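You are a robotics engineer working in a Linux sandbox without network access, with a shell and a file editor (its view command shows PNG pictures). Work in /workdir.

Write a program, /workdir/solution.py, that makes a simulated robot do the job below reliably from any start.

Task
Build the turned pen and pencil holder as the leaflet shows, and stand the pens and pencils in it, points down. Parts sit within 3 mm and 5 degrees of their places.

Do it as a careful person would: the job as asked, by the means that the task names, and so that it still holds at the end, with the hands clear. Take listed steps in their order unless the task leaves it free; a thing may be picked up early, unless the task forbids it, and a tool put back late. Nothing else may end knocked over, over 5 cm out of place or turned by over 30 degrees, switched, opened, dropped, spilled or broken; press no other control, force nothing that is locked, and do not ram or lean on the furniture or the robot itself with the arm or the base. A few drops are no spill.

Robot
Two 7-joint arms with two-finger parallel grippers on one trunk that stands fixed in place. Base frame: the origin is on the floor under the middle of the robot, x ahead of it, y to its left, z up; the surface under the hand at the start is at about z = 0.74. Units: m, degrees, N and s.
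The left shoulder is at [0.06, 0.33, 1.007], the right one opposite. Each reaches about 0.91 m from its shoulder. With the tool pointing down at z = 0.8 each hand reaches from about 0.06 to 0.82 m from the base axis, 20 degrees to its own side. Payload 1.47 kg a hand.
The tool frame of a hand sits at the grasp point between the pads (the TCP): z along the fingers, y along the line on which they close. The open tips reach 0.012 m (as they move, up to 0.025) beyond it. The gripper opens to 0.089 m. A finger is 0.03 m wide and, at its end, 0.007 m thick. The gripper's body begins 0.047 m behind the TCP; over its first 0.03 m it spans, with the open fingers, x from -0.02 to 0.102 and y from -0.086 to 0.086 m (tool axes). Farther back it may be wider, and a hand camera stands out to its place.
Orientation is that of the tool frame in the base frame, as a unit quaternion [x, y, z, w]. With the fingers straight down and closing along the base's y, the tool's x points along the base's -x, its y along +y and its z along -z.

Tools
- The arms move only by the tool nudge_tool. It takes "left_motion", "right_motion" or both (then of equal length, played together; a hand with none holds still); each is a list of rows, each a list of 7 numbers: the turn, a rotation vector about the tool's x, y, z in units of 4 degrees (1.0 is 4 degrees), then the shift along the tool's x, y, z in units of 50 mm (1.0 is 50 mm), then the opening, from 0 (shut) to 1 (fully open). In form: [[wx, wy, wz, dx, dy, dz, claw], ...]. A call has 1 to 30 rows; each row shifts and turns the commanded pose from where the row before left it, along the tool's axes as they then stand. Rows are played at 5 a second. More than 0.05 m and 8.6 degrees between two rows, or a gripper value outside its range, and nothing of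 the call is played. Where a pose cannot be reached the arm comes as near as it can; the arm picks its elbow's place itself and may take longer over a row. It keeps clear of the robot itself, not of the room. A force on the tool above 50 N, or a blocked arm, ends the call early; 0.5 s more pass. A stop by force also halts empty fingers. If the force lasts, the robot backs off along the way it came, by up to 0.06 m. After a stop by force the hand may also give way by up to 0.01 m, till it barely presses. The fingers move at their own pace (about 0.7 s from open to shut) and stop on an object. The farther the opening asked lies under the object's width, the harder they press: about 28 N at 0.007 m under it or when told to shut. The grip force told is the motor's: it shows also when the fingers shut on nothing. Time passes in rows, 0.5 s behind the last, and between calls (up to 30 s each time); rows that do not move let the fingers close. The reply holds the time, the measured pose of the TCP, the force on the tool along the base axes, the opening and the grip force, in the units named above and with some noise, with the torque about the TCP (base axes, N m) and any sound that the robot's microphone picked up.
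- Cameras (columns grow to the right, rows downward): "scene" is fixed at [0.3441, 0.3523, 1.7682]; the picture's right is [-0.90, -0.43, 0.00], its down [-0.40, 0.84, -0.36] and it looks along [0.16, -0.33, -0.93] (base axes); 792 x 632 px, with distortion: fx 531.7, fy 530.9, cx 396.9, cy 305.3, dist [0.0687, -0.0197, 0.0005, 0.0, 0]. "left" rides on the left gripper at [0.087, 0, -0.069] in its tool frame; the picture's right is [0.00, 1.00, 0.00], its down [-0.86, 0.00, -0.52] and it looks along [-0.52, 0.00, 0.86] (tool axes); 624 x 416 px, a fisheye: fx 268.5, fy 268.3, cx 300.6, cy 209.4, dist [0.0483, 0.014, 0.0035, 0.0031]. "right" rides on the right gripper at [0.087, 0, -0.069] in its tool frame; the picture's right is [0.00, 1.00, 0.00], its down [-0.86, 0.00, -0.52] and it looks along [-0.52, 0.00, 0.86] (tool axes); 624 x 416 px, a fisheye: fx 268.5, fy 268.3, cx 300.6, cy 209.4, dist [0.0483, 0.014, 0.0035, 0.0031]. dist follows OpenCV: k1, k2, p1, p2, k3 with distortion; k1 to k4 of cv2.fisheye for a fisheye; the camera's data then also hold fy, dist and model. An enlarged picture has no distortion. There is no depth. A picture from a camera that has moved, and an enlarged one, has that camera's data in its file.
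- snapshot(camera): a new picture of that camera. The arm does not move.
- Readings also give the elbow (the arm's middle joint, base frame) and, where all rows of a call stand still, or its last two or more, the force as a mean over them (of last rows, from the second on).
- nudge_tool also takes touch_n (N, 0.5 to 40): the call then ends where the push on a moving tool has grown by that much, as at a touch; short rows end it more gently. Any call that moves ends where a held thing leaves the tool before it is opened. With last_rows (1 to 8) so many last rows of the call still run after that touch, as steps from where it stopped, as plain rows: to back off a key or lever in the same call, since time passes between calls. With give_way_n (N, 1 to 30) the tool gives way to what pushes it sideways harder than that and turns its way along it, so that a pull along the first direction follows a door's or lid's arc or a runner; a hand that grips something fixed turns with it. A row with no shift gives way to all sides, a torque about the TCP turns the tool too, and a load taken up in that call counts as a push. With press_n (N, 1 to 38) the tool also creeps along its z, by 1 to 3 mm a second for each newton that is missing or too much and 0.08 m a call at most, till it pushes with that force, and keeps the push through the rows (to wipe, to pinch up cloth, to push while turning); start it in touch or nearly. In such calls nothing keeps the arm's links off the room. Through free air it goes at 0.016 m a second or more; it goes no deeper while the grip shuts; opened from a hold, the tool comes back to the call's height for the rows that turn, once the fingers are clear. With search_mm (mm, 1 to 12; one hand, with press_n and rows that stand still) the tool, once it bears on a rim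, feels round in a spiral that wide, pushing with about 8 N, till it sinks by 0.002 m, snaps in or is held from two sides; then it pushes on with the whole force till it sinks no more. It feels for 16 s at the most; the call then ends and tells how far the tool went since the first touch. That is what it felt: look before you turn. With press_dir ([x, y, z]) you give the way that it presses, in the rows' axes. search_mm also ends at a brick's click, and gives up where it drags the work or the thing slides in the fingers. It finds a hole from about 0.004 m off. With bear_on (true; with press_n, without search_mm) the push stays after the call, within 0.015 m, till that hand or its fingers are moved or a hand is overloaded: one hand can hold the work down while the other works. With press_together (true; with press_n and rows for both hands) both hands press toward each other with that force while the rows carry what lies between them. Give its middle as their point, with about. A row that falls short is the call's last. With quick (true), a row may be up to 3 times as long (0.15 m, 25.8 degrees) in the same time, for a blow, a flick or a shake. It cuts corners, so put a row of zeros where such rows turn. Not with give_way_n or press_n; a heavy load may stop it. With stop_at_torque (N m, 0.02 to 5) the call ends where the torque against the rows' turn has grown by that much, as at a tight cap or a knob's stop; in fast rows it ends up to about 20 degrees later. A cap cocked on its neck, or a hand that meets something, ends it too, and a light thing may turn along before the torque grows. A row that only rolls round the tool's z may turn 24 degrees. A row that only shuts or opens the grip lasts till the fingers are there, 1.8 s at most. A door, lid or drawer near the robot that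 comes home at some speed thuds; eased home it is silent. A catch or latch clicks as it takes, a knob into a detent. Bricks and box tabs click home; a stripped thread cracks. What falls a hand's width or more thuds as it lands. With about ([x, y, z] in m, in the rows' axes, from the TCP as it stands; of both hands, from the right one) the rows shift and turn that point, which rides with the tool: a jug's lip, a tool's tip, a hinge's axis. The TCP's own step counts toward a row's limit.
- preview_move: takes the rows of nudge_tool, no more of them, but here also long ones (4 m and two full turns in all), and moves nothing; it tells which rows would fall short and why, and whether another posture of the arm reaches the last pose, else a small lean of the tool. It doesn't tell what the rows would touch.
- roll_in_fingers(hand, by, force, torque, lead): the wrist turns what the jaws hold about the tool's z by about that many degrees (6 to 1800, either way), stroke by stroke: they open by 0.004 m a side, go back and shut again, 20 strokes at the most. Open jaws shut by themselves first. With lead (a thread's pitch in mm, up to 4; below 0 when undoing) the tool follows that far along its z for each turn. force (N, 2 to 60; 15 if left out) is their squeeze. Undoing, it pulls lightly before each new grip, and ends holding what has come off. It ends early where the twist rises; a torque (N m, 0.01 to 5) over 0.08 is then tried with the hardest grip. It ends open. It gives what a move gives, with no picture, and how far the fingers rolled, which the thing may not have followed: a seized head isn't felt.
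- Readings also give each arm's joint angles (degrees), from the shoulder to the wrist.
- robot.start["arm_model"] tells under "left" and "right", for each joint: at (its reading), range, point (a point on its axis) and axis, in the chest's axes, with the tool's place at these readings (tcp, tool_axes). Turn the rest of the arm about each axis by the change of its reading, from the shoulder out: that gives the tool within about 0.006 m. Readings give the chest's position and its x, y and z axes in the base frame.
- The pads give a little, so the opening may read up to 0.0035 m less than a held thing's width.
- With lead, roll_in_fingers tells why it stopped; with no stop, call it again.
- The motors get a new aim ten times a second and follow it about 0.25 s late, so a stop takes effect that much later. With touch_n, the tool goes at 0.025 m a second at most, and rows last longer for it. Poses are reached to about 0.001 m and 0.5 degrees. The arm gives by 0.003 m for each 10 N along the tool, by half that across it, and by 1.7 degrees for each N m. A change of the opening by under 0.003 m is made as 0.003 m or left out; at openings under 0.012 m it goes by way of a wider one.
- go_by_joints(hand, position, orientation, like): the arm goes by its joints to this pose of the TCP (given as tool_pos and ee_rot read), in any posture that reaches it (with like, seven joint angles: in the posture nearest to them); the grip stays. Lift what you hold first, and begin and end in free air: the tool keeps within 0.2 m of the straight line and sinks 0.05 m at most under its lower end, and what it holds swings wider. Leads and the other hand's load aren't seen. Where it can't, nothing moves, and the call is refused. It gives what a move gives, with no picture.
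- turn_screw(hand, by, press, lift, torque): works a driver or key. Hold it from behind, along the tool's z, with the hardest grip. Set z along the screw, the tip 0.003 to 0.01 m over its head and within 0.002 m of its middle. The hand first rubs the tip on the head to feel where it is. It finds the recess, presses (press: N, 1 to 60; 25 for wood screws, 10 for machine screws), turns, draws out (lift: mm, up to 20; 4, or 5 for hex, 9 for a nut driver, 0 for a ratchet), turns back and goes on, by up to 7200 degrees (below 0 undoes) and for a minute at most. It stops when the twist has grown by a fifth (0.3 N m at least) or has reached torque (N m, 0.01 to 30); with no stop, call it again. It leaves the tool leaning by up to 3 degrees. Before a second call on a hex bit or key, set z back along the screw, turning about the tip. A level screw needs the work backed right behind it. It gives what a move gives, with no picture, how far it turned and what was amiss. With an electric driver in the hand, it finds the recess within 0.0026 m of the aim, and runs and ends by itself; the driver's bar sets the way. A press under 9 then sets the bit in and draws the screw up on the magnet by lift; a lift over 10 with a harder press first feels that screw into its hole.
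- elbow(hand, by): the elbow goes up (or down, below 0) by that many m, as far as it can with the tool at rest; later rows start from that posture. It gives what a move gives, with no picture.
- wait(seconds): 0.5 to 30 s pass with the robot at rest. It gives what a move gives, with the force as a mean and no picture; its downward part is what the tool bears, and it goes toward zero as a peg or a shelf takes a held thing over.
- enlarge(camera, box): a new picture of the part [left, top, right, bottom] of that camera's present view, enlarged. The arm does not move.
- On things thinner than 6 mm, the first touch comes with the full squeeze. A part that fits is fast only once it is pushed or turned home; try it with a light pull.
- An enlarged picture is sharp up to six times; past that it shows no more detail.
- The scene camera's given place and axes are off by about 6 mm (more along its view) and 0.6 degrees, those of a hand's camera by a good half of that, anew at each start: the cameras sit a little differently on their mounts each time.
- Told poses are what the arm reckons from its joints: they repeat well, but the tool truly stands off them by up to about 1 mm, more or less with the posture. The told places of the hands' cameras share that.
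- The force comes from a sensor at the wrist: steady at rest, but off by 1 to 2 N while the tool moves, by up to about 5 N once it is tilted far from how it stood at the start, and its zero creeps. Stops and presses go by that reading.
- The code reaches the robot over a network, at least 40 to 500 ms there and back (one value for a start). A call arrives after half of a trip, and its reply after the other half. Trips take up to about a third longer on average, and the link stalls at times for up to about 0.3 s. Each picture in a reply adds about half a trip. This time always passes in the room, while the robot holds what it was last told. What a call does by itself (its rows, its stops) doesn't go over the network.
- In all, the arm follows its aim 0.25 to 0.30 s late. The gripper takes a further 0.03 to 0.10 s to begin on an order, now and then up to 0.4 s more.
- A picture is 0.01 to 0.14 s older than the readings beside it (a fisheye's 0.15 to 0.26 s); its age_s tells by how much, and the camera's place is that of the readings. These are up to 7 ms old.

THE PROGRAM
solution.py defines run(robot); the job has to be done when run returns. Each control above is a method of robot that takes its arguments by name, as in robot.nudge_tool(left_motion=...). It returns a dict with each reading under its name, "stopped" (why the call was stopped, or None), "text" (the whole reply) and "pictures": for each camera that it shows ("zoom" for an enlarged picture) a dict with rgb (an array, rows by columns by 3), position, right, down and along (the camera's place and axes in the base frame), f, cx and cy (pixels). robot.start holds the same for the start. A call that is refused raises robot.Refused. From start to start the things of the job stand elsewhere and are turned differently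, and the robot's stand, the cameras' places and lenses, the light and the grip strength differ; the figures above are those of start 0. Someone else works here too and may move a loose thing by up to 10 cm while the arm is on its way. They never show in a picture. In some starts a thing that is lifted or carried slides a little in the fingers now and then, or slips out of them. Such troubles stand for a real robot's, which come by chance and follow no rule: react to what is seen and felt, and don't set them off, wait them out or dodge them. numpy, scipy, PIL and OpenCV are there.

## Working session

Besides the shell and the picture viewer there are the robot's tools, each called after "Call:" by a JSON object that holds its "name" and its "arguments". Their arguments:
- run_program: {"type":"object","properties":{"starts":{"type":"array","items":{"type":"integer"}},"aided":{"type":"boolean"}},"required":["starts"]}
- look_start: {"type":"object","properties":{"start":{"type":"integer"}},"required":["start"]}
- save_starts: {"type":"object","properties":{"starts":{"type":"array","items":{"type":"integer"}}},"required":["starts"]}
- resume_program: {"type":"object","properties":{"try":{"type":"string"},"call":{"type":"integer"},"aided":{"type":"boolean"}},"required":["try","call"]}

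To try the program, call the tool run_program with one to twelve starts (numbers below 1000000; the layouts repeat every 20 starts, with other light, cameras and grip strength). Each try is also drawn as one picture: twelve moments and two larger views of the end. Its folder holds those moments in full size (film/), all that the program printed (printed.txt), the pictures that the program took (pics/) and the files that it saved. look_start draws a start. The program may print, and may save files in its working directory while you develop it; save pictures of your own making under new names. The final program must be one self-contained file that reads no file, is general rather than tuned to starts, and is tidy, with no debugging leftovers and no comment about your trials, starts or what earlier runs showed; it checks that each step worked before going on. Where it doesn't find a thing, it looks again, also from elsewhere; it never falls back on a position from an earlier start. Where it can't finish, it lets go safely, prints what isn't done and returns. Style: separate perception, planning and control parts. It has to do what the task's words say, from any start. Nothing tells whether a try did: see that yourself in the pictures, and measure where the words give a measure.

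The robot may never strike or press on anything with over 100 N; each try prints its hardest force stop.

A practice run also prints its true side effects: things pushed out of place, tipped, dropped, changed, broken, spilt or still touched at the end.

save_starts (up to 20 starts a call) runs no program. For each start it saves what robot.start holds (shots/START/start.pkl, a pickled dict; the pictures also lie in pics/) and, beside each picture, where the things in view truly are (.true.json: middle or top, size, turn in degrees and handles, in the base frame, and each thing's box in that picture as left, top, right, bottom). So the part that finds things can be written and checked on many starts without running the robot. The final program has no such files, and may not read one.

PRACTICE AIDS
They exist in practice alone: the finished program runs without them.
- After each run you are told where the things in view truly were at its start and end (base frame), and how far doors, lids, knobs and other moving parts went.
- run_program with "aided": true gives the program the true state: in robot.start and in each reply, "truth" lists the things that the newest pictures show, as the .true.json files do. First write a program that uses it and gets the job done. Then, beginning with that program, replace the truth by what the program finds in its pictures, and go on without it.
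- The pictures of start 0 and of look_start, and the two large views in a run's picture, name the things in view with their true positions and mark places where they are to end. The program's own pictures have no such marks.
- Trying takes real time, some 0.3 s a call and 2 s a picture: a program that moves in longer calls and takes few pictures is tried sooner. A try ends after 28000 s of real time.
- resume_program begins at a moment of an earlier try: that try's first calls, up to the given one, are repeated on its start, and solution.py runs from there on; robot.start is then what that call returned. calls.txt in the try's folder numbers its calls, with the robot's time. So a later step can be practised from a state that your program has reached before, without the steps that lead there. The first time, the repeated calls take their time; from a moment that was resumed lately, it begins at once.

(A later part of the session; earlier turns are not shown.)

```bash
cd /workdir; cat src/00_head.py src/10_models.py
```

```text
"""Builds the turned pen and pencil holder and stands the pens and pencils in it.

The file has four parts: models of the things and of the hand, perception, planning and control.
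Lengths are in metres and angles in degrees; sizes written with MM are in millimetres.
"""
import itertools
from contextlib import contextmanager, suppress
from dataclasses import dataclass, replace
from functools import cached_property

import cv2
import numpy as np
from scipy.spatial.transform import Rotation

MM = 0.001
X, Y, Z = np.eye(3)
HANDS = ("left", "right")


def other_hand(hand):
    return HANDS[hand == HANDS[0]]


def turn(axis, degrees):
    return Rotation.from_rotvec(np.radians(degrees) * np.asarray(axis, float)).as_matrix()


def unit(vectors):
    return vectors / (np.linalg.norm(vectors, axis=-1, keepdims=True) + 1e-12)


def heading(vector):
    return float(np.degrees(np.arctan2(vector[1], vector[0])))


def wrap(degrees, period=360.0):
    return (degrees + period / 2) % period - period / 2


def level_distance(a, b):
    return float(np.hypot(a[0] - b[0], a[1] - b[1]))


class Pose:
    """A rigid transform: calling it carries points from its own frame into the outer one."""

    def __init__(self, p=(0, 0, 0), R=None):
        self.p = np.array(p, float)
        self.R = np.eye(3) if R is None else np.array(R, float)

    def __call__(self, points):
        return np.asarray(points) @ self.R.T + self.p

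    def __matmul__(self, other):
        return Pose(self(other.p), self.R @ other.R)

    def inverse(self):
        return Pose(-self.R.T @ self.p, self.R.T)

    def shifted(self, shift):
        return Pose(self.p + shift, self.R)

    def toward(self, other, share):
        twist = Rotation.from_matrix(self.R.T @ other.R).as_rotvec()
        return Pose(self.p + share * (other.p - self.p), self.R @ Rotation.from_rotvec(share * twist).as_matrix())

    def angle_to(self, other):
        return float(np.degrees(Rotation.from_matrix(self.R.T @ other.R).magnitude()))

    def aimed(self, axis):
        """This pose, swung the shortest way so that its z lies along the axis."""
        swing = np.cross(self.R[:, 2], axis)
        return Pose(self.p, turn(unit(swing), np.degrees(np.arctan2(np.linalg.norm(swing), self.R[:, 2] @ axis))) @ self.R)

    @property
    def yaw(self):
        return heading(self.R[:, 0])

    @property
    def lean(self):
        return float(np.degrees(np.arccos(np.clip(self.R[2, 2], -1, 1))))


def upright(position, yaw=0.0):
    return Pose(position, turn(Z, yaw))


def tipped(shape, middle, azimuth, lean):
    """The pose of a shape with its middle at this place, leaning so that its underside faces the azimuth."""
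    rotation = turn(Z, azimuth) @ turn(Y, -lean)
    return Pose(middle - rotation @ shape.middle * MM, rotation)


# ======================================================================================================================
# Models. Every shape has its origin in the middle of its underside and z along its axis.
# ======================================================================================================================

TABLE = 0.74


def circle(radius, height, centre=(0, 0), count=None):
    """Points and tangents of a level circle."""
    angles = np.linspace(0, 2 * np.pi, count or int(12 + 1.6 * radius), endpoint=False) + radius + height
    outward = np.stack([np.cos(angles), np.sin(angles), 0 * angles], 1)
    return np.array([*centre, height]) + radius * outward, np.cross(Z, outward)


def segment(start, end, count):
    """Points and tangents of a straight line, its ends left out."""
    points = np.linspace(start, end, count + 2)[1:-1]
    return points, np.tile(unit(np.subtract(end, start)), (count, 1))


def lattice(low, high, pitch):
    """Points that fill a box."""
    axes = [np.linspace(a, b, int(np.ceil((b - a) / pitch)) + 1) for a, b in zip(low, high)]
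    return np.stack(np.meshgrid(*axes), -1).reshape(-1, len(axes))


class Shape:
    """A solid, described in millimetres by contains() and curves(), and bounded by a sphere."""
    middle, extent = np.zeros(3), 0.0

    def hides(self, pose, points, eye):
        """Which of the points lie behind this solid as seen from the eye."""
        local = pose.inverse()
        start = local(points) / MM
        way = unit(local(eye) / MM - start)
        nearest = ((self.middle - start) * way).sum(1)
        half_chord = np.sqrt(np.maximum(self.extent ** 2 - ((self.middle - start) ** 2).sum(1) + nearest ** 2, 0))
        enter, leave = np.maximum(nearest - half_chord, 0.6), nearest + half_chord
        hit = leave > enter
        along = enter[hit, None] + (leave - enter)[hit, None] * np.linspace(0, 1, 70) ** 1.4
        hit[hit] = self.contains(start[hit, None] + along[..., None] * way[hit, None]).any(1)
        return hit

    def edges(self, pose, eye, blockers=()):
        """The points and tangents of the edges that can be seen from the eye."""
        points, tangents = map(np.concatenate, zip(*self.curves(pose.inverse()(eye) / MM)))
        points, tangents = pose(points * MM), tangents @ pose.R.T
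        for shape, place in [(self, pose), *blockers]:
            seen = ~shape.hides(place, points, eye)
            points, tangents = points[seen], tangents[seen]
        return points, tangents


class Turned(Shape):
    """A solid of revolution. The profile lists (radius, height) and a third entry where a crease shows."""
    CELLS_PER_MM = 5

    def __init__(self, profile):
        self.profile = np.array([corner[:2] for corner in profile], float)
        self.creases = [corner[:2] for corner in profile if len(corner) > 2]
        self.radius, self.height = self.profile.max(0)
        self.middle, self.extent = Z * self.height / 2, np.hypot(self.radius, self.height / 2)
        self.section = np.zeros((int(self.height + 3) * self.CELLS_PER_MM, int(self.radius + 3) * self.CELLS_PER_MM), np.uint8)
        cv2.fillPoly(self.section, [np.round((self.profile + [0, 1]) * self.CELLS_PER_MM).astype(np.int32)], 1)
        self.section = cv2.erode(self.section, np.ones((3, 3), np.uint8))

    @cached_property
    def body(self):
        """A few points spread through the solid: along the axis of a thin one, else round its outer part."""
        if self.radius < 10:
            return np.linspace(0.1, 0.9, 12)[:, None] * Z * self.height
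        cloud = lattice((-self.radius, -self.radius, 2), (self.radius, self.radius, self.height - 2), 3)
        cloud = cloud[self.contains(cloud) & (np.hypot(cloud[:, 0], cloud[:, 1]) > 0.7 * self.radius)]
        return cloud[np.argsort(np.arctan2(cloud[:, 1], cloud[:, 0]))][::len(cloud) // 36]

    def contains(self, points):
        cells = np.stack([points[..., 2] + 1, np.hypot(points[..., 0], points[..., 1])], -1) * self.CELLS_PER_MM
        cells = np.clip(cells + 0.5, 0, np.array(self.section.shape) - 1).astype(int)
        return self.section[cells[..., 0], cells[..., 1]] > 0

    def curves(self, eye):
        curves = [circle(*crease) for crease in self.creases]
        for low, high in zip(self.profile, self.profile[1:]):
            widening, rise = high - low
            if rise < 2.5:
                continue
            cosine = (low[0] + widening / rise * (eye[2] - low[1])) / max(np.hypot(eye[0], eye[1]), 1e-6)
            for side in (1, -1) if abs(cosine) < 0.95 else ():
                plane = np.array([turn(Z, heading(eye) + side * np.degrees(np.arccos(cosine))) @ X, Z])
                curves.append(segment(low @ plane, high @ plane, int(rise / 3) + 1))
        return curves

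    def depth(self, pose):
        """How far the solid reaches below its origin at this pose."""
        return (self.profile @ [np.sin(np.radians(pose.lean)), -pose.R[2, 2]]).max() * MM

    def spheres(self):
        """Points with radii (in the fourth column) that stand for the solid when clearance is reckoned."""
        if self.radius < 10:
            return np.array([[0, 0, z, self.radius] for z in np.linspace(0, self.height - self.radius / 2, 28)])
        rings = [circle(self.radius, z, count=36)[0] for z in np.linspace(5, self.height, int(self.height / 9) + 1)]
        return np.pad(np.concatenate(rings), ((0, 0), (0, 1)))


class DrilledTop(Turned):
    """The top with its knob and six holes; a big hole lies on its x axis."""
    FACE, CHAMFER, BIG, SMALL, PITCH_RADIUS = 22.0, 1.2, 6.05, 4.45, 21.2

    def __init__(self):
        super().__init__([(0, 0), (30.5, 0, 1), (30.5, 14), (38.45, 14, 1), (38.45, 16.8, 1), (35.2, 21.2), (30, 22),
                          (6.2, 22, 1), (7.5, 26.4), (7.5, 35.5, 1), (5, 39, 1), (0, 39)])
        self.holes = [((turn(Z, 60 * k) @ X)[:2] * self.PITCH_RADIUS, self.SMALL if k % 2 else self.BIG) for k in range(6)]

    def contains(self, points):
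        solid = super().contains(points)
        flare = np.clip(points[..., 2] - self.FACE + self.CHAMFER, 0, self.CHAMFER) + 0.3
        for centre, radius in self.holes:
            solid &= np.linalg.norm(points[..., :2] - centre, axis=-1) > radius + flare
        return solid

    def curves(self, eye):
        mouth = [(self.CHAMFER, self.FACE), (0, self.FACE - self.CHAMFER), (0, 0)]
        return super().curves(eye) + [circle(r + wider, z, centre) for centre, r in self.holes for wider, z in mouth]

    def spheres(self):
        disc = np.concatenate([circle(r, z, count=int(r))[0] for r, z in [(38.5, 14), (38.5, 18), (33, 22), (14, 22)]])
        return np.concatenate([np.pad(disc, ((0, 0), (0, 1))), [[0, 0, z, 7.5] for z in (26, 29, 32.5)]])


class DeskBase(Shape):
    """The rounded board; its x axis runs from the big recess to the small one."""
    HALF, CORNER, CHAMFER, FLOOR = np.array([95.0, 55.0]), 45.4, 3.0, 13.0
    BIG, SMALL = (-38.0, 25.45), (52.0, 17.4)
    radius, height, middle, extent = 95.0, 20.0, Z * 10, 98.0

    def contains(self, points):
        beyond = np.linalg.norm(np.maximum(np.abs(points[..., :2]) - self.HALF + self.CORNER, 0), axis=-1)
        z = points[..., 2]
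        solid = (z < self.height - 0.2) & (beyond < self.CORNER - 0.3 - np.maximum(z - self.height + self.CHAMFER, 0))
        for x, radius in (self.BIG, self.SMALL):
            wall = radius + 0.3 + np.maximum(z - self.height + 1.55, 0)
            solid &= (z < self.FLOOR - 0.3) | (np.hypot(points[..., 0] - x, points[..., 1]) > wall)
        return solid

    def contour(self, inset, height):
        long, short = self.HALF - self.CORNER
        angles = np.radians(np.r_[0, np.linspace(0, 90, 14), [90] * 9])
        outward = np.stack([np.cos(angles), np.sin(angles), 0 * angles], 1)
        spine = np.stack([np.r_[[long] * 15, np.linspace(0.9, 0.05, 9) * long], np.r_[short / 3, [short] * 23], 0 * angles], 1)
        quarters = [np.array([sx, sy, 1]) for sx in (1, -1) for sy in (1, -1)]
        points = np.concatenate([(spine + outward * (self.CORNER - inset) + Z * height) * q for q in quarters])
        return points, np.concatenate([np.cross(Z, outward * q) for q in quarters])

    def curves(self, eye):
        mouth = [(1.55, self.height), (0, self.height - 1.6), (0, self.FLOOR)]
        recesses = [circle(r + wider, z, (x, 0)) for x, r in (self.BIG, self.SMALL) for wider, z in mouth]
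        return recesses + [self.contour(self.CHAMFER, self.height), self.contour(0, self.height - self.CHAMFER)]

    def spheres(self):
        points = np.concatenate([self.contour(inset, self.height)[0][::step] for inset, step in [(0, 1), (20, 3), (40, 6)]])
        return np.pad(points, ((0, 0), (0, 1)))


class Rack(Shape):
    """The block in which the pens and pencils stand in a row along its x axis."""
    HALF, FLOOR = np.array([125.0, 28.0, 25.0]), 6.0
    radius, height, middle, extent = 128.0, 50.0, Z * 25, 131.0

    def contains(self, points):
        return (np.abs(points - self.middle) < self.HALF - 0.3).all(-1)

    def curves(self, eye):
        corners = np.array([(1, 1, 0), (-1, 1, 0), (-1, -1, 0), (1, -1, 0), (1, 1, 0)]) * self.HALF
        return [segment(a + Z * z, b + Z * z, int(np.linalg.norm(a - b) / 6))
                for a, b in zip(corners, corners[1:]) for z in (0, self.height)]

    def spheres(self):
        return np.pad(lattice(self.middle - self.HALF * [1, 1, 0], self.middle + self.HALF, 14), ((0, 0), (0, 1)))


class Leaflet(Shape):
    """A sheet that leans back on its stand; its lower edge runs along y."""
    HALF_WIDTH, SLOPE = 210.0, np.tan(np.radians(27))
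    radius, height, middle, extent = 210.0, 265.0, np.zeros(3), 0.0

    def contains(self, points):
        return np.zeros(points.shape[:-1], bool)

    def at(self, y, z):
        return np.stack(np.broadcast_arrays(z * self.SLOPE, y, z), -1)

    def curves(self, eye):
        half = self.HALF_WIDTH
        return [segment(self.at(-half, 1), self.at(half, 1), 60),
                *(segment(self.at(y, 0), self.at(y, 150), 25) for y in (half, -half))]

    def spheres(self):
        sheet = self.at(*lattice((-self.HALF_WIDTH, 0), (self.HALF_WIDTH, self.height), 18).T)
        return np.pad(np.concatenate([sheet, sheet[::3] + X * 60]), ((0, 0), (0, 1)), constant_values=4)


class Gripper(Shape):
    """The hand at one opening, as boxes in the tool frame."""
    FULL_OPENING, HALF_PAD, BERTH = 89.0, 16.0, 12.0
    middle, extent = np.array([0.0, 0.0, -20.0]), 85.0

    def __init__(self, opening):
        self.half, self.tip = opening / 2, self.tip_at(opening)
        half, tip = self.half, self.tip
        knuckle_y, knuckle_z = (np.interp(opening, [0, 27, 53, 89], v) for v in ([53, 66, 77, 88], [-40, -47, -55, -72]))
        finger = [(16, half, half + 7, tip - 40, tip), (8, half + 7, half + 14, tip - 45, tip - 10),
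                  (12, half + 4, half + 22, tip - 56, tip - 39), (12, 0, half + 38, tip - 72, tip - 58),
                  (12, 0, knuckle_y, -110, knuckle_z)]
        boxes = [((-x, side * y0, z0), (x, side * y1, z1)) for x, y0, y1, z0, z1 in finger for side in (1, -1)]
        boxes += [((-26, -54, -75), (26, 54, -47)), ((-38, -54, -155), (38, 54, -75)), ((-38, -38, -280), (38, 38, -155)),
                  ((-58, -25, -120), (-30, 25, -82)), ((75, -15, -102), (112, 15, -64)), ((36, -15, -135), (100, 15, -95))]
        boxes = np.array(boxes, float)
        self.centres, self.halves = boxes.mean(1), np.abs(boxes[:, 1] - boxes[:, 0]) / 2
        signs = np.array(list(itertools.product((1, -1), repeat=3)))
        self.corners = self.centres[:, None] + self.halves[:, None] * signs

    @staticmethod
    def tip_at(opening):
        """How far the finger tips reach beyond the TCP; they swing on links 55 mm long."""
        return np.sqrt(55 ** 2 - (opening / 2 - 9) ** 2) - 30.04

    def distance(self, points):
        outside = np.abs(points[..., None, :] - self.centres) - self.halves
        return (np.linalg.norm(np.maximum(outside, 0), axis=-1) + np.minimum(outside.max(-1), 0)).min(-1)

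    def contains(self, points):
        return (np.abs(points[..., None, :] - self.centres[:6]) < self.halves[:6]).all(-1).any(-1)

    def spheres(self):
        points = np.concatenate([lattice(centre - half, centre + half, 20) for centre, half in zip(self.centres, self.halves)])
        return np.pad(points, ((0, 0), (0, 1)), constant_values=self.BERTH)

    def silhouette(self):
        """The fingers' outline as the hand camera sees it: points, tangents and the side on which it is bright."""
        lines = [((15.41, 2, -1.55), (15.41, 7, -1.55), 6, 1), ((15.79, 7.04, -0.5), (16.02, 7.09, -12), 10, 1),
                 ((14, 0.1, -1.09), (-12, 0.1, -1.09), 14, -1), ((-14.45, 0.08, -4), (-14.45, 0.08, -33), 16, -1),
                 ((7.84, 14.05, -12), (7.96, 14.07, -33), 14, 1), ((6.84, 9.5, -10.05), (6.77, 13, -10.12), 5, 1)]
        root, pieces = np.array([0, self.half, self.tip]), []
        for (start, end, count, bright), side in itertools.product(lines, (1, -1)):
            points, tangents = segment((root + start) * [1, side, 1], (root + end) * [1, side, 1], count)
            pieces.append((points * MM, tangents, np.full(count, bright * side)))
        return tuple(map(np.concatenate, zip(*pieces)))


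@dataclass(frozen=True)
class Material:
    """A colour relative to the table's: its hue, its least saturation and the range of its brightness."""
    hue: float
    hue_width: float
    saturation: float
    brightness: tuple
    blur: float = 0.2   # of the ends of that range


MAPLE = Material(-65, 13, 0.12, (-0.7, 1.0))
WALNUT = Material(-33, 14, 0.08, (-1.4, -0.2))
CHERRY = Material(-36, 10, 0.24, (-0.9, 0.3))
PADAUK = Material(-8, 12, 0.25, (-1.2, 0.3))
PURPLE = Material(40, 25, 0.25, (-1.4, 0.2))
GREEN = Material(-140, 28, 0.25, (-1.4, 0.2))
PAPER = Material(0, np.inf, -0.2, (0.1, 2.0), 1.0)


@dataclass(frozen=True, eq=False)
class Kind:
    """A sort of part, and how it is held (millimetres)."""
    name: str
    shape: Shape
    material: Material
    shoulder: float = 0.0      # height of the face that comes to rest on the part below
    width: float = 0.0         # across the place where it is gripped when it stands
    grip_height: float = 0.0   # of the pads' lowest corner, then
    girth: float = 0.0         # height of the place where it is gripped when it has fallen over
    period: float = 0.0        # it looks the same after this turn about its axis; 0 if after any

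    @property
    def slender(self):
        return self.shape.radius < 10


def rebate(height):
    return [(40, height - 0.5, 1), (39.4, height), (36.6, height, 1), (35.35, height - 1.15, 1),
            (35.35, height - 5.4, 1), (31, height - 5.4, 1)]


SPIGOT = [(31, 0, 1), (34.7, 0, 1), (34.7, 5), (39.4, 5), (40, 5.6, 1)]
BASE = Kind("desk base", DeskBase(), WALNUT, period=360)
FOOT = Kind("cup foot", Turned([(0, 0), (25, 0, 1), (25, 7), (35.8, 7), (38.3, 8.8, 1), (39.5, 15), (38, 21), (40, 27),
                                *rebate(41), (30.9, 19.9, 1), (29.2, 17), (0, 17)]), MAPLE, 7, 80, 25, 30)
WALNUT_BAND = Kind("walnut band", Turned(SPIGOT + rebate(16)), WALNUT, 5, 80, 5.5, 10)
TALL_RING = Kind("tall maple ring", Turned(SPIGOT + rebate(35)), MAPLE, 5, 80, 18, 20)
RED_BAND = Kind("red band", Turned(SPIGOT + rebate(16)), PADAUK, 5, 80, 5.5, 10)
RIM = Kind("grooved cup rim", Turned(SPIGOT + [(40, 22.5, 1), (39.4, 23), (32.5, 23, 1), (31, 21.65, 1)]), MAPLE, 5, 80, 7, 14)
TOP = Kind("drilled top", DrilledTop(), WALNUT, 13.5, 15, 23.5, 15, period=120)
DISH = Kind("paper clip dish", Turned([(0, 0), (17, 0, 1), (17, 5), (22, 5), (28, 9.3, 1), (28, 24, 1), (27, 25, 1),
                                       (24.45, 25, 1), (23.5, 15, 1), (0, 10)]), CHERRY, 5, 56, 9.5, 16)
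PEN = Kind("pen", Turned([(0, 0), (0.5, 0), (3.9, 16, 1), (5, 30, 1), (5.3, 45), (5.3, 74.5, 1), (5.3, 79, 1), (5.3, 125),
                          (4.8, 140, 1), (4.4, 143, 1), (2.1, 145, 1), (0, 145)]), PURPLE, 0, 10.7, 122, 132)
PENCIL = Kind("pencil", Turned([(0, 0), (0.3, 0), (3.88, 20, 1), (3.88, 148, 1), (3.88, 158.2, 1), (3.03, 160, 1), (0, 160)]),
              GREEN, 0, 7.5, 139, 144)
STACK = (FOOT, WALNUT_BAND, TALL_RING, RED_BAND, RIM, TOP)
STEPS = (*STACK, DISH, PEN, PEN, PEN, PENCIL, PENCIL, PENCIL)

HOLDER_DEPTH = sum(k.shape.height - k.shoulder for k in STACK[:-1]) + FOOT.shoulder + DrilledTop.FACE - TOP.shoulder - 17
RACK = Kind("rack", Rack(), MAPLE, period=180)
LEAFLET = Kind("leaflet", Leaflet(), PAPER, period=360)
HAND = Kind("other hand", Gripper(20), None)
```

```bash
cd /workdir; cat src/20_perception.py
```

```text
# ======================================================================================================================
# Perception
# ======================================================================================================================

def sample(image, pixels):
    """The image's values at these places, interpolated."""
    flat = np.asarray(pixels, np.float32).reshape(-1, 2)
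    padded = np.pad(flat, ((0, -len(flat) % 256 + 256), (0, 0))).reshape(-1, 256, 2)
    values = cv2.remap(image, padded, None, cv2.INTER_LINEAR, borderMode=cv2.BORDER_REPLICATE)
    return values.reshape(-1, *image.shape[2:])[:len(flat)].reshape(pixels.shape[:-1] + image.shape[2:])


def camera_pose(picture):
    axes = np.array([picture["right"], picture["down"], picture["along"]], float).T
    return Pose(picture["position"], Rotation.from_matrix(axes).as_matrix())


class Lens:
    """A hand camera's fisheye, or the plain perspective of an enlarged picture."""

    def __init__(self, picture):
        self.focal = np.array([picture["f"], picture.get("fy", picture["f"])], float)
        self.centre = np.array([picture["cx"], picture["cy"]], float)
        self.size = np.array(np.shape(picture["rgb"])[1::-1])
        self.fisheye = [*picture["dist"][::-1], 1] if picture.get("model") == "fisheye" else None

    def project(self, points):
        across, depth = points[..., :2], points[..., 2:]
        if self.fisheye is None:
            return across / np.maximum(depth, MM) * self.focal + self.centre
        angle = np.arctan2(np.linalg.norm(across, axis=-1, keepdims=True), depth)
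        return unit(across) * angle * np.polyval(self.fisheye, angle ** 2) * self.focal + self.centre


class View:
    """A picture, the camera's pose, and the solids known to stand in the way."""

    def __init__(self, picture, pose, blockers=()):
        self.lens, self.pose, self.blockers = Lens(picture), pose, list(blockers)
        self.rgb = cv2.GaussianBlur(np.asarray(picture["rgb"], np.float32), (0, 0), 0.7)

    def change_frame(self, frame):
        """From now on the view takes and gives places in this frame."""
        self.pose = frame.inverse() @ self.pose
        self.blockers = [(shape, frame.inverse() @ pose) for shape, pose in self.blockers]

    def project(self, points):
        return self.lens.project(self.pose.inverse()(points))

    def shows(self, pixels):
        return ((pixels > 4) & (pixels < self.lens.size - 5)).all(-1)

    def pixels_per_mm(self, point):
        return self.lens.focal[0] * MM / np.linalg.norm(point - self.pose.p)


# ---- Fitting a model's edges to the edges in pictures ----------------------------------------------------------------

@dataclass
class Fit:
    pose: Pose
    quality: float   # share of the model's edges that the pictures bear out, weighted by contrast
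    count: int       # of the edge points in view


def edge_candidates(view, points, tangents, bright_side, pivot, reach):
    """For each model point, the strongest edges across it within reach (mm).

    Returns how the point moves across its edge with the six motions of the model (mm per m or radian),
    the edges' offsets (mm), their weights and the size of a pixel (mm)."""
    pixels = view.project(points)
    shown = view.shows(pixels)
    points, tangents, bright_side, pixels = points[shown], tangents[shown], bright_side[shown], pixels[shown]
    scale = view.pixels_per_mm(points.mean(0) if len(points) else pivot)
    along = unit(view.project(points + 1e-4 * tangents) - pixels)
    across = np.stack([along[:, 1], -along[:, 0]], 1)
    steps = np.arange(-1, 2) if not len(points) else np.arange(-int(reach * scale) - 6, int(reach * scale) + 7)
    strip = pixels[:, None, None] + steps[:, None, None] * across[:, None, None] + np.linspace(-3, 3, 5)[:, None] * along[:, None, None]
    colours = sample(view.rgb, strip).mean(2)
    change = colours[:, 2:] - colours[:, :-2]
    slope = np.linalg.norm(change, axis=2)
    before, at, after = slope[:, :-2], slope[:, 1:-1], slope[:, 2:]
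    wanted = (at >= before) & (at > after) & (change[:, 1:-1].sum(2) * bright_side[:, None] >= 0)
    contrast = np.where(wanted, at / (np.linalg.norm(colours[:, 2:-2], axis=2) + 30), 0)
    offsets = steps[2:-2] + np.clip((before - after) / np.minimum(2 * (before - 2 * at + after), -1e-6), -1, 1)
    best = np.argsort(-contrast, 1)[:, :8]
    contrast, offsets = np.take_along_axis(contrast, best, 1), np.take_along_axis(offsets, best, 1)
    shift = np.stack([((view.project(points + 1e-4 * axis) - pixels) * across).sum(1) / 1e-4 for axis in (X, Y, Z)], 1)
    motion = np.hstack([shift, np.cross(points - pivot, shift)])
    return motion / scale, offsets / scale, contrast / (contrast + 0.06), np.full(len(points), 1 / scale)


def best_motion(motion, offsets, weights, pixel, spread, reach):
    """The motion within the spread that lays most model points on edges: a random search that narrows down."""
    rng = np.random.default_rng(0)
    trials = rng.uniform(-1, 1, (2500, 6)) * spread
    trials[0] = 0
    bins = np.linspace(-reach, reach, 241)
    for share in (0.12, 0.06, 0.03, 0.015):
        width = np.maximum(0.8 * share * reach, np.maximum(0.25, 0.7 * pixel))[:, None, None]
        support = (weights[:, :, None] * np.exp(-0.5 * ((bins - offsets[:, :, None]) / width) ** 2)).max(1)
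        index = np.clip((trials @ motion.T + reach) / (bins[1] - bins[0]) + 0.5, 0, len(bins) - 1).astype(int)
        leaders = trials[np.argsort(-support[np.arange(len(motion)), index].mean(1))[:25]]
        trials = np.concatenate([leaders, np.repeat(leaders, 30, 0) + rng.normal(size=(750, 6)) * spread * share])
    return leaders[0]


def align(views, edges, pose, shift, twist=(0, 0, 0), pivot=(0, 0, 0), search=True):
    """Moves a model by about shift (mm) and twist (degrees, about the pivot) until its edges lie on those in the views.

    edges(view, pose) gives the model's points, tangents and bright sides (0 where unknown)."""
    spread = np.r_[np.broadcast_to(shift, 3) * MM, np.radians(np.broadcast_to(twist, 3))]
    travelled, fit = np.zeros(6), Fit(pose, 0.0, 0)

    def candidates(reach):
        found = [edge_candidates(view, *edges(view, pose), pose(pivot), reach) for view in views]
        found = [f for f in found if len(f[0])]
        return [np.concatenate(column) for column in zip(*found)] if sum(len(f[0]) for f in found) >= 15 else None

    def moved(step):
        about, rotation = pose(pivot), Rotation.from_rotvec(step[3:]).as_matrix()
        return Pose(rotation @ (pose.p - about) + about + step[:3], rotation @ pose.R)

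    for share in (1, 0.35) if search else ():
        reach = share * (1.3 * spread[:3].max() / MM + 60 * spread[3:].max()) + 1
        found = candidates(reach)
        if found is None:
            return fit
        step = best_motion(*found, share * spread, reach)
        pose, travelled = moved(step), travelled + step
    for tolerance in (0.4, 0.25, 0.25):
        found = candidates(1.0)
        if found is None:
            return fit
        motion, offsets, weights, pixel = found
        width, step, scaled = np.maximum(tolerance, 0.7 * pixel), np.zeros(6), motion * spread
        for _ in range(6):
            errors = offsets - (motion @ step)[:, None]
            support = weights * np.exp(-0.5 * (errors / width[:, None]) ** 2)
            error, support = errors[np.arange(len(errors)), support.argmax(1)], support.max(1)
            weight = support / (2 * width) ** 2
            pull = scaled.T @ (weight * error) - (travelled + step) / np.maximum(spread, 1e-12)
            step += spread * np.linalg.solve((scaled.T * weight) @ scaled + np.eye(6), pull)
        pose, travelled = moved(step), travelled + step
    return Fit(pose, float(support.mean()), len(support))


def locate(views, shape, pose, shift, twist=(0, 0, 0), pivot=None, search=True):
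    """Fits a shape that is thought to be near this pose."""
    def edges(view, place):
        points, tangents = shape.edges(place, view.pose.p, view.blockers)
        return points, tangents, np.zeros(len(points))

    return align(views, edges, pose, shift, twist, shape.middle * MM if pivot is None else pivot, search)


def refine(views, kind, pose, shift):
    """Fits a part that is thought to be within shift mm of this pose. It counts as tilted only if that fits better."""
    swivel = 6 if kind.period or pose.lean > 10 else 0
    slack = 1.5 if kind.slender or pose.lean > 0.5 else 0
    fit = locate(views, kind.shape, pose, (shift, shift, 3), (slack, slack, swivel))
    askew = locate(views, kind.shape, pose, (shift, shift, 8), (7, 7, swivel))
    fit = askew if askew.quality > fit.quality + 0.03 else fit
    return fit if kind.period else replace(fit, pose=Pose(fit.pose.p, pose.R).aimed(fit.pose.R[:, 2]))


def calibrate_mount(mount, shots):
    """The camera's true pose in the tool frame, from pictures of the fingers given as (picture, opening)."""
    outlines = {View(picture, mount): Gripper(opening).silhouette() for picture, opening in shots}

    def edges(view, pose):
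        points, tangents, bright_side = outlines[view]
        return pose(points), tangents @ pose.R.T, bright_side

    fit = align(outlines, edges, Pose(), 12, pivot=mount.p)
    fit = align(outlines, edges, fit.pose, 3, 0.3, pivot=mount.p, search=False)
    return Fit(fit.pose.inverse() @ mount, fit.quality, fit.count)


# ---- Finding things on the table by their colours --------------------------------------------------------------------

def likeness(material, rgb, table_colour):
    """From 0 to 1, how well each colour suits the material. A negative saturation is an upper limit."""
    level = np.log(rgb + 8) - np.log(np.float32(table_colour) + 8)
    red, blue, brightness = level[..., 0] - level[..., 1], level[..., 2] - level[..., 1], level.mean(-1)
    hue = np.exp(-0.5 * (wrap(np.degrees(np.arctan2(blue, red)) - material.hue) / material.hue_width) ** 2)
    saturation = np.clip(0.5 + 1.5 * (np.hypot(red, blue) - abs(material.saturation)) / material.saturation, 0, 1)
    darkest, brightest = material.brightness
    return hue * saturation * np.clip(0.5 + np.minimum(brightness - darkest, brightest - brightness) / material.blur, 0, 1)


class TableMap:
    """Wide views laid over each other in level planes, in which each material's places can be searched."""
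    CELL, ORIGIN, CELLS = 2.5, np.array([0.18, -0.68]), (340, 560)
    REACHABLE = (0.22, -0.65), (1.0, 0.65)

    def __init__(self, views):
        self.views = views
        self.grid = np.stack(np.meshgrid(*map(np.arange, self.CELLS), indexing="ij"), -1) * self.CELL * MM + self.ORIGIN
        self.masks = [self.free_pixels(view) for view in views]
        self.table_colours = [self.table_colour(view, mask) for view, mask in zip(views, self.masks)]
        self.planes, self.images = {}, {}

    @staticmethod
    def free_pixels(view):
        """1 where the view shows the room, 0 on the own hand and outside the lens's circle."""
        mask = np.zeros(view.rgb.shape[:2], np.float32)
        cv2.circle(mask, np.round(view.lens.centre).astype(int), int(1.15 * view.lens.focal[0]), 1, -1)
        gripper, tool = view.blockers[0]
        for corners in gripper.corners[:11]:
            cv2.fillConvexPoly(mask, cv2.convexHull(view.project(tool(corners * MM)).astype(np.int32)), 0)
        return cv2.erode(mask, np.ones((7, 7), np.uint8), borderValue=0)

    @staticmethod
    def table_colour(view, mask):
        points = np.pad(lattice((0.35, -0.35), (0.8, 0.45), 0.01), ((0, 0), (0, 1)), constant_values=TABLE)
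        pixels = view.project(points)
        free = sample(mask, pixels) > 0.5
        return np.median(sample(view.rgb, pixels[free]) if free.sum() > 50 else view.rgb[mask > 0], 0)

    def plane(self, height):
        return np.dstack([self.grid, np.full(self.CELLS, TABLE + height * MM)])

    def likenesses(self, material):
        if material not in self.images:
            self.images[material] = [likeness(material, v.rgb, c) for v, c in zip(self.views, self.table_colours)]
        return self.images[material]

    def layer(self, material, height):
        """How much the plane at this height (mm) over the table looks like the material."""
        if height not in self.planes:
            points, self.planes[height] = self.plane(height), []
            for view, mask in zip(self.views, self.masks):
                pixels = view.project(points).astype(np.float32)
                steepness = np.maximum(unit(view.pose.p - points)[..., 2], 0).astype(np.float32)
                self.planes[height].append((pixels, sample(mask, pixels) * steepness ** 2))
        plane = self.planes[height]
        total = sum(sample(image, pixels) * weight for image, (pixels, weight) in zip(self.likenesses(material), plane))
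        return total / (sum(weight for _, weight in plane) + 0.05)

    def search(self, pattern, yaws=(0,), count=1, apart=30, near=None):
        """The best places, as (score, pose), for a pattern of (material, height, points, weight).

        They lie at least apart mm from each other and, if near is given as (point, mm), that close to the point."""
        layers = [self.layer(material, height) for material, height, _, _ in pattern]
        best, best_yaw = np.full(self.CELLS, -np.inf, np.float32), np.zeros(self.CELLS)
        for yaw in yaws:
            score = 0
            for layer, (_, _, points, weight) in zip(layers, pattern):
                cells = np.round(points[:, :2] @ turn(Z, yaw)[:2, :2].T / self.CELL).astype(int)
                half = np.abs(cells).max()
                kernel = np.zeros((2 * half + 1,) * 2, np.float32)
                np.add.at(kernel, tuple((cells + half).T), weight / len(cells))
                score = score + cv2.filter2D(layer, -1, kernel, borderType=cv2.BORDER_CONSTANT)
            best_yaw[score > best] = yaw
            best = np.maximum(best, score)
        if near is not None:
            best[np.linalg.norm(self.grid - near[0][:2], axis=-1) > near[1] * MM] = -np.inf
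        places = []
        for _ in range(count):
            cell = np.unravel_index(best.argmax(), self.CELLS)
            places.append((float(best[cell]), upright([*self.grid[cell], TABLE], best_yaw[cell])))
            best[np.linalg.norm(self.grid - self.grid[cell], axis=-1) < apart * MM] = -np.inf
        return places

    def unexplained(self, material, solids):
        """For each view, the material's likeness and a mask, both cleared where one of the solids has that colour."""
        images = []
        for view, mask, image in zip(self.views, self.masks, self.likenesses(material)):
            mask = mask.copy()
            for shape, pose in solids:
                points = np.concatenate([points for points, _ in shape.curves(Z)])
                hull = cv2.convexHull(view.project(pose(np.r_[points, points * [1, 1, 0]] * MM)).astype(np.int32))
                covered = cv2.fillConvexPoly(np.zeros(mask.shape, np.uint8), hull, 1)
                cv2.polylines(covered, [hull], True, 1, int(10 * view.pixels_per_mm(pose.p)) + 1)
                if image[covered > 0].sum() > 0.12 * covered.sum():
                    mask[covered > 0] = 0
            images.append(np.dstack([image * mask, mask]))
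        return images

    def search_fallen(self, kind, solids, last_seen):
        """The best place for a part in any attitude, apart from these solids: its score and the poses that may fit there.

        A random search that keeps the best pose for each direction of the axis, and prefers places near the last known one."""
        shape, rng, images = kind.shape, np.random.default_rng(0), self.unexplained(kind.material, solids)
        centre = Z * shape.body[:, 2].mean()
        around = np.r_[shape.body + 16 * Y, shape.body - 16 * Y] if kind.slender else circle(shape.radius + 13, centre[2], count=16)[0]
        directions = np.concatenate([unit(circle(np.sin(lean), np.cos(lean), count=int(1 + 15 * np.sin(lean)))[0])
                                     for lean in np.radians((0, 22, 45, 67, 90))])

        def colour(points):
            total = sum(sample(image, view.project(points)) for view, image in zip(self.views, images))
            return total[..., 0] / (total[..., 1] + 0.5)

        def placed(points, middles, axes):
            level = unit(np.cross(Z, axes))
            return middles[:, None] + (points - centre) * MM @ np.stack([np.cross(level, axes), level, axes], 1)

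        def leaders(middles, axes):
            downward = np.c_[np.hypot(axes[:, 0], axes[:, 1]), -axes[:, 2]]
            resting = TABLE + (downward @ (shape.profile - centre[1:]).T).max(1) * MM
            middles = np.c_[np.clip(middles[:, :2], *self.REACHABLE), np.maximum(middles[:, 2], resting)]
            inside, outside = (colour(placed(points, middles, axes)).mean(1) for points in (shape.body, around))
            unlikely = middles[:, 2] - resting + 0.4 * np.linalg.norm(middles[:, :2] - last_seen[:2], axis=1)
            order = np.argsort(outside - inside + unlikely)
            best = order[np.sort(np.unique(np.abs(axes[order] @ directions.T).argmax(1), return_index=True)[1])]
            return (inside - outside)[best], middles[best], axes[best]

        cells = np.concatenate([self.plane(height).reshape(-1, 3) for height in (5, 25, 60, 110)])
        weights = (colour(cells).astype(float) + 1e-3) ** 3 * np.exp(-np.linalg.norm(cells[:, :2] - last_seen[:2], axis=1) / 0.2)
        seeds = cells[rng.choice(len(cells), 9000, p=weights / weights.sum())]
        axes = unit(rng.normal(size=seeds.shape) * (1, 1, 0.3 if kind.slender else 2))
        offsets = placed(shape.body, 0 * seeds, axes)[np.arange(len(seeds)), rng.integers(len(shape.body), size=len(seeds))]
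        scores, middles, axes = leaders(seeds - offsets, axes)
        for step in (0.012, 0.009, 0.007, 0.005, 0.003, 0.002, 0.001):
            parents = np.r_[:len(scores), np.minimum(rng.geometric(0.12, 2000), len(scores)) - 1]
            noise = rng.normal(size=(2, len(parents), 3)) * step * (np.arange(len(parents)) >= len(scores))[:, None]
            scores, middles, axes = leaders(middles[parents] + noise[0], unit(axes[parents] + noise[1] / (0.8 * shape.extent * MM)))
        rivals, poses = (np.linalg.norm(middles - middles[0], axis=1) < 0.025) & (scores > scores[0] - 0.2), []
        for middle, axis in zip(middles[rivals], axes[rivals]):
            if all(abs(axis @ pose.R[:, 2]) < np.cos(np.radians(14)) for pose in poses):
                poses.append(Pose(middle - axis * centre[2] * MM).aimed(axis))
        return float(scores[0]), poses[:2 if kind.slender else 8]


def annulus(inner, outer):
    points = lattice((-outer, -outer), (outer, outer), 1.25)
    radius = np.linalg.norm(points, axis=1)
    return points[(radius >= inner) & (radius <= outer)]


def standing_pattern(kind):
    """Where a thing that stands upright shows its material, and where it doesn't."""
    shape, material, height = kind.shape, kind.material, kind.shape.height
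    if kind is LEAFLET:
        across = np.linspace(-1, 1, 170) * shape.HALF_WIDTH
        sides = [(material, z, shape.at(np.array([-1, 1]) * (shape.HALF_WIDTH + out), z), weight)
                 for z in (35, 65) for out, weight in [(-7, 0.5), (10, -0.5)]]
        return [(material, 0, shape.at(across, 0) + X * back, weight) for back, weight in [(5, 1.5), (-9, -1.5)]] + sides
    if kind is RACK:
        around = lattice((-140, -42), (140, 42), 2.5)
        inside, outside = (np.abs(around) < shape.HALF[:2] - 3).all(1), (np.abs(around) > shape.HALF[:2] + 5).any(1)
        return [(material, 50, around[inside], 1), (material, 50, around[outside], -0.8)]
    if kind is BASE:
        return [(material, 16, shape.contour(inset, 0)[0], weight) for inset, weight in [(5, 0.6), (25, 0.4), (-8, -0.8)]]
    if kind is TOP:
        return [(material, 16, annulus(28, 37), 0.7), (MAPLE, 35, annulus(0, 5), 0.3), (material, 16, annulus(44, 50), -0.7)]
    if kind is DISH:
        return [(material, 23, annulus(0, 27), 1), (material, 23, annulus(33, 39), -1)]
    if kind.slender:
        shaft = [(material, z, points, weight) for z in (65, 95, 120, 140)
                 for points, weight in [(annulus(0, 2), 0.25), (annulus(12, 16), -0.25)]]
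        return shaft + [(RACK.material, 50, annulus(10, 20), 0.25)]
    return [(material, height, annulus(33, 39), 1), (material, height, annulus(45, 51), -0.7),
            (material, 16, annulus(0, 12), 0.15 if kind is FOOT else -0.3)]


def upside_down(shape, pose):
    return pose @ Pose(Z * 2 * shape.body[:, 2].mean() * MM, turn(X, 180))


def recognise(views, kind, pose):
    """Fits a part that rests flat at about this pose, turned in any way its pattern leaves open."""
    yaws = {BASE: (0, 180), TOP: range(0, 120, 15)}.get(kind, (0,))
    starts = [pose @ upright((0, 0, 0), yaw) for yaw in yaws]
    if not kind.period:
        starts.append(pose @ Pose(Z * kind.shape.height * MM, turn(X, 180)))
    fits = [locate(views, kind.shape, start, (8, 8, 1.5), (0, 0, 9 if kind.period else 0)) for start in starts]
    return max(fits, key=lambda fit: fit.quality)


def recognise_fallen(views, kind, poses):
    """Fits a part that is at about one of these poses, or the other way up."""
    shape, twist = kind.shape, 6 if kind.slender else 12
    if kind.slender:
        variants = [Pose(Z * along * MM) for along in (-16, -8, 0, 8)]
    else:
        variants = [upright((0, 0, 0), yaw) for yaw in range(0, kind.period or 1, 24)]
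    starts = [start @ variant for pose in poses for start in (pose, upside_down(shape, pose)) for variant in variants]
    fits = sorted((locate(views, shape, start, 8, twist) for start in starts), key=lambda fit: -fit.quality)
    again = [locate(views, shape, fit.pose, 6 * share, twist * share) for fit in fits[:4] for share in (1, 0.4)]
    return max(fits[:1] + again, key=lambda fit: fit.quality)
```

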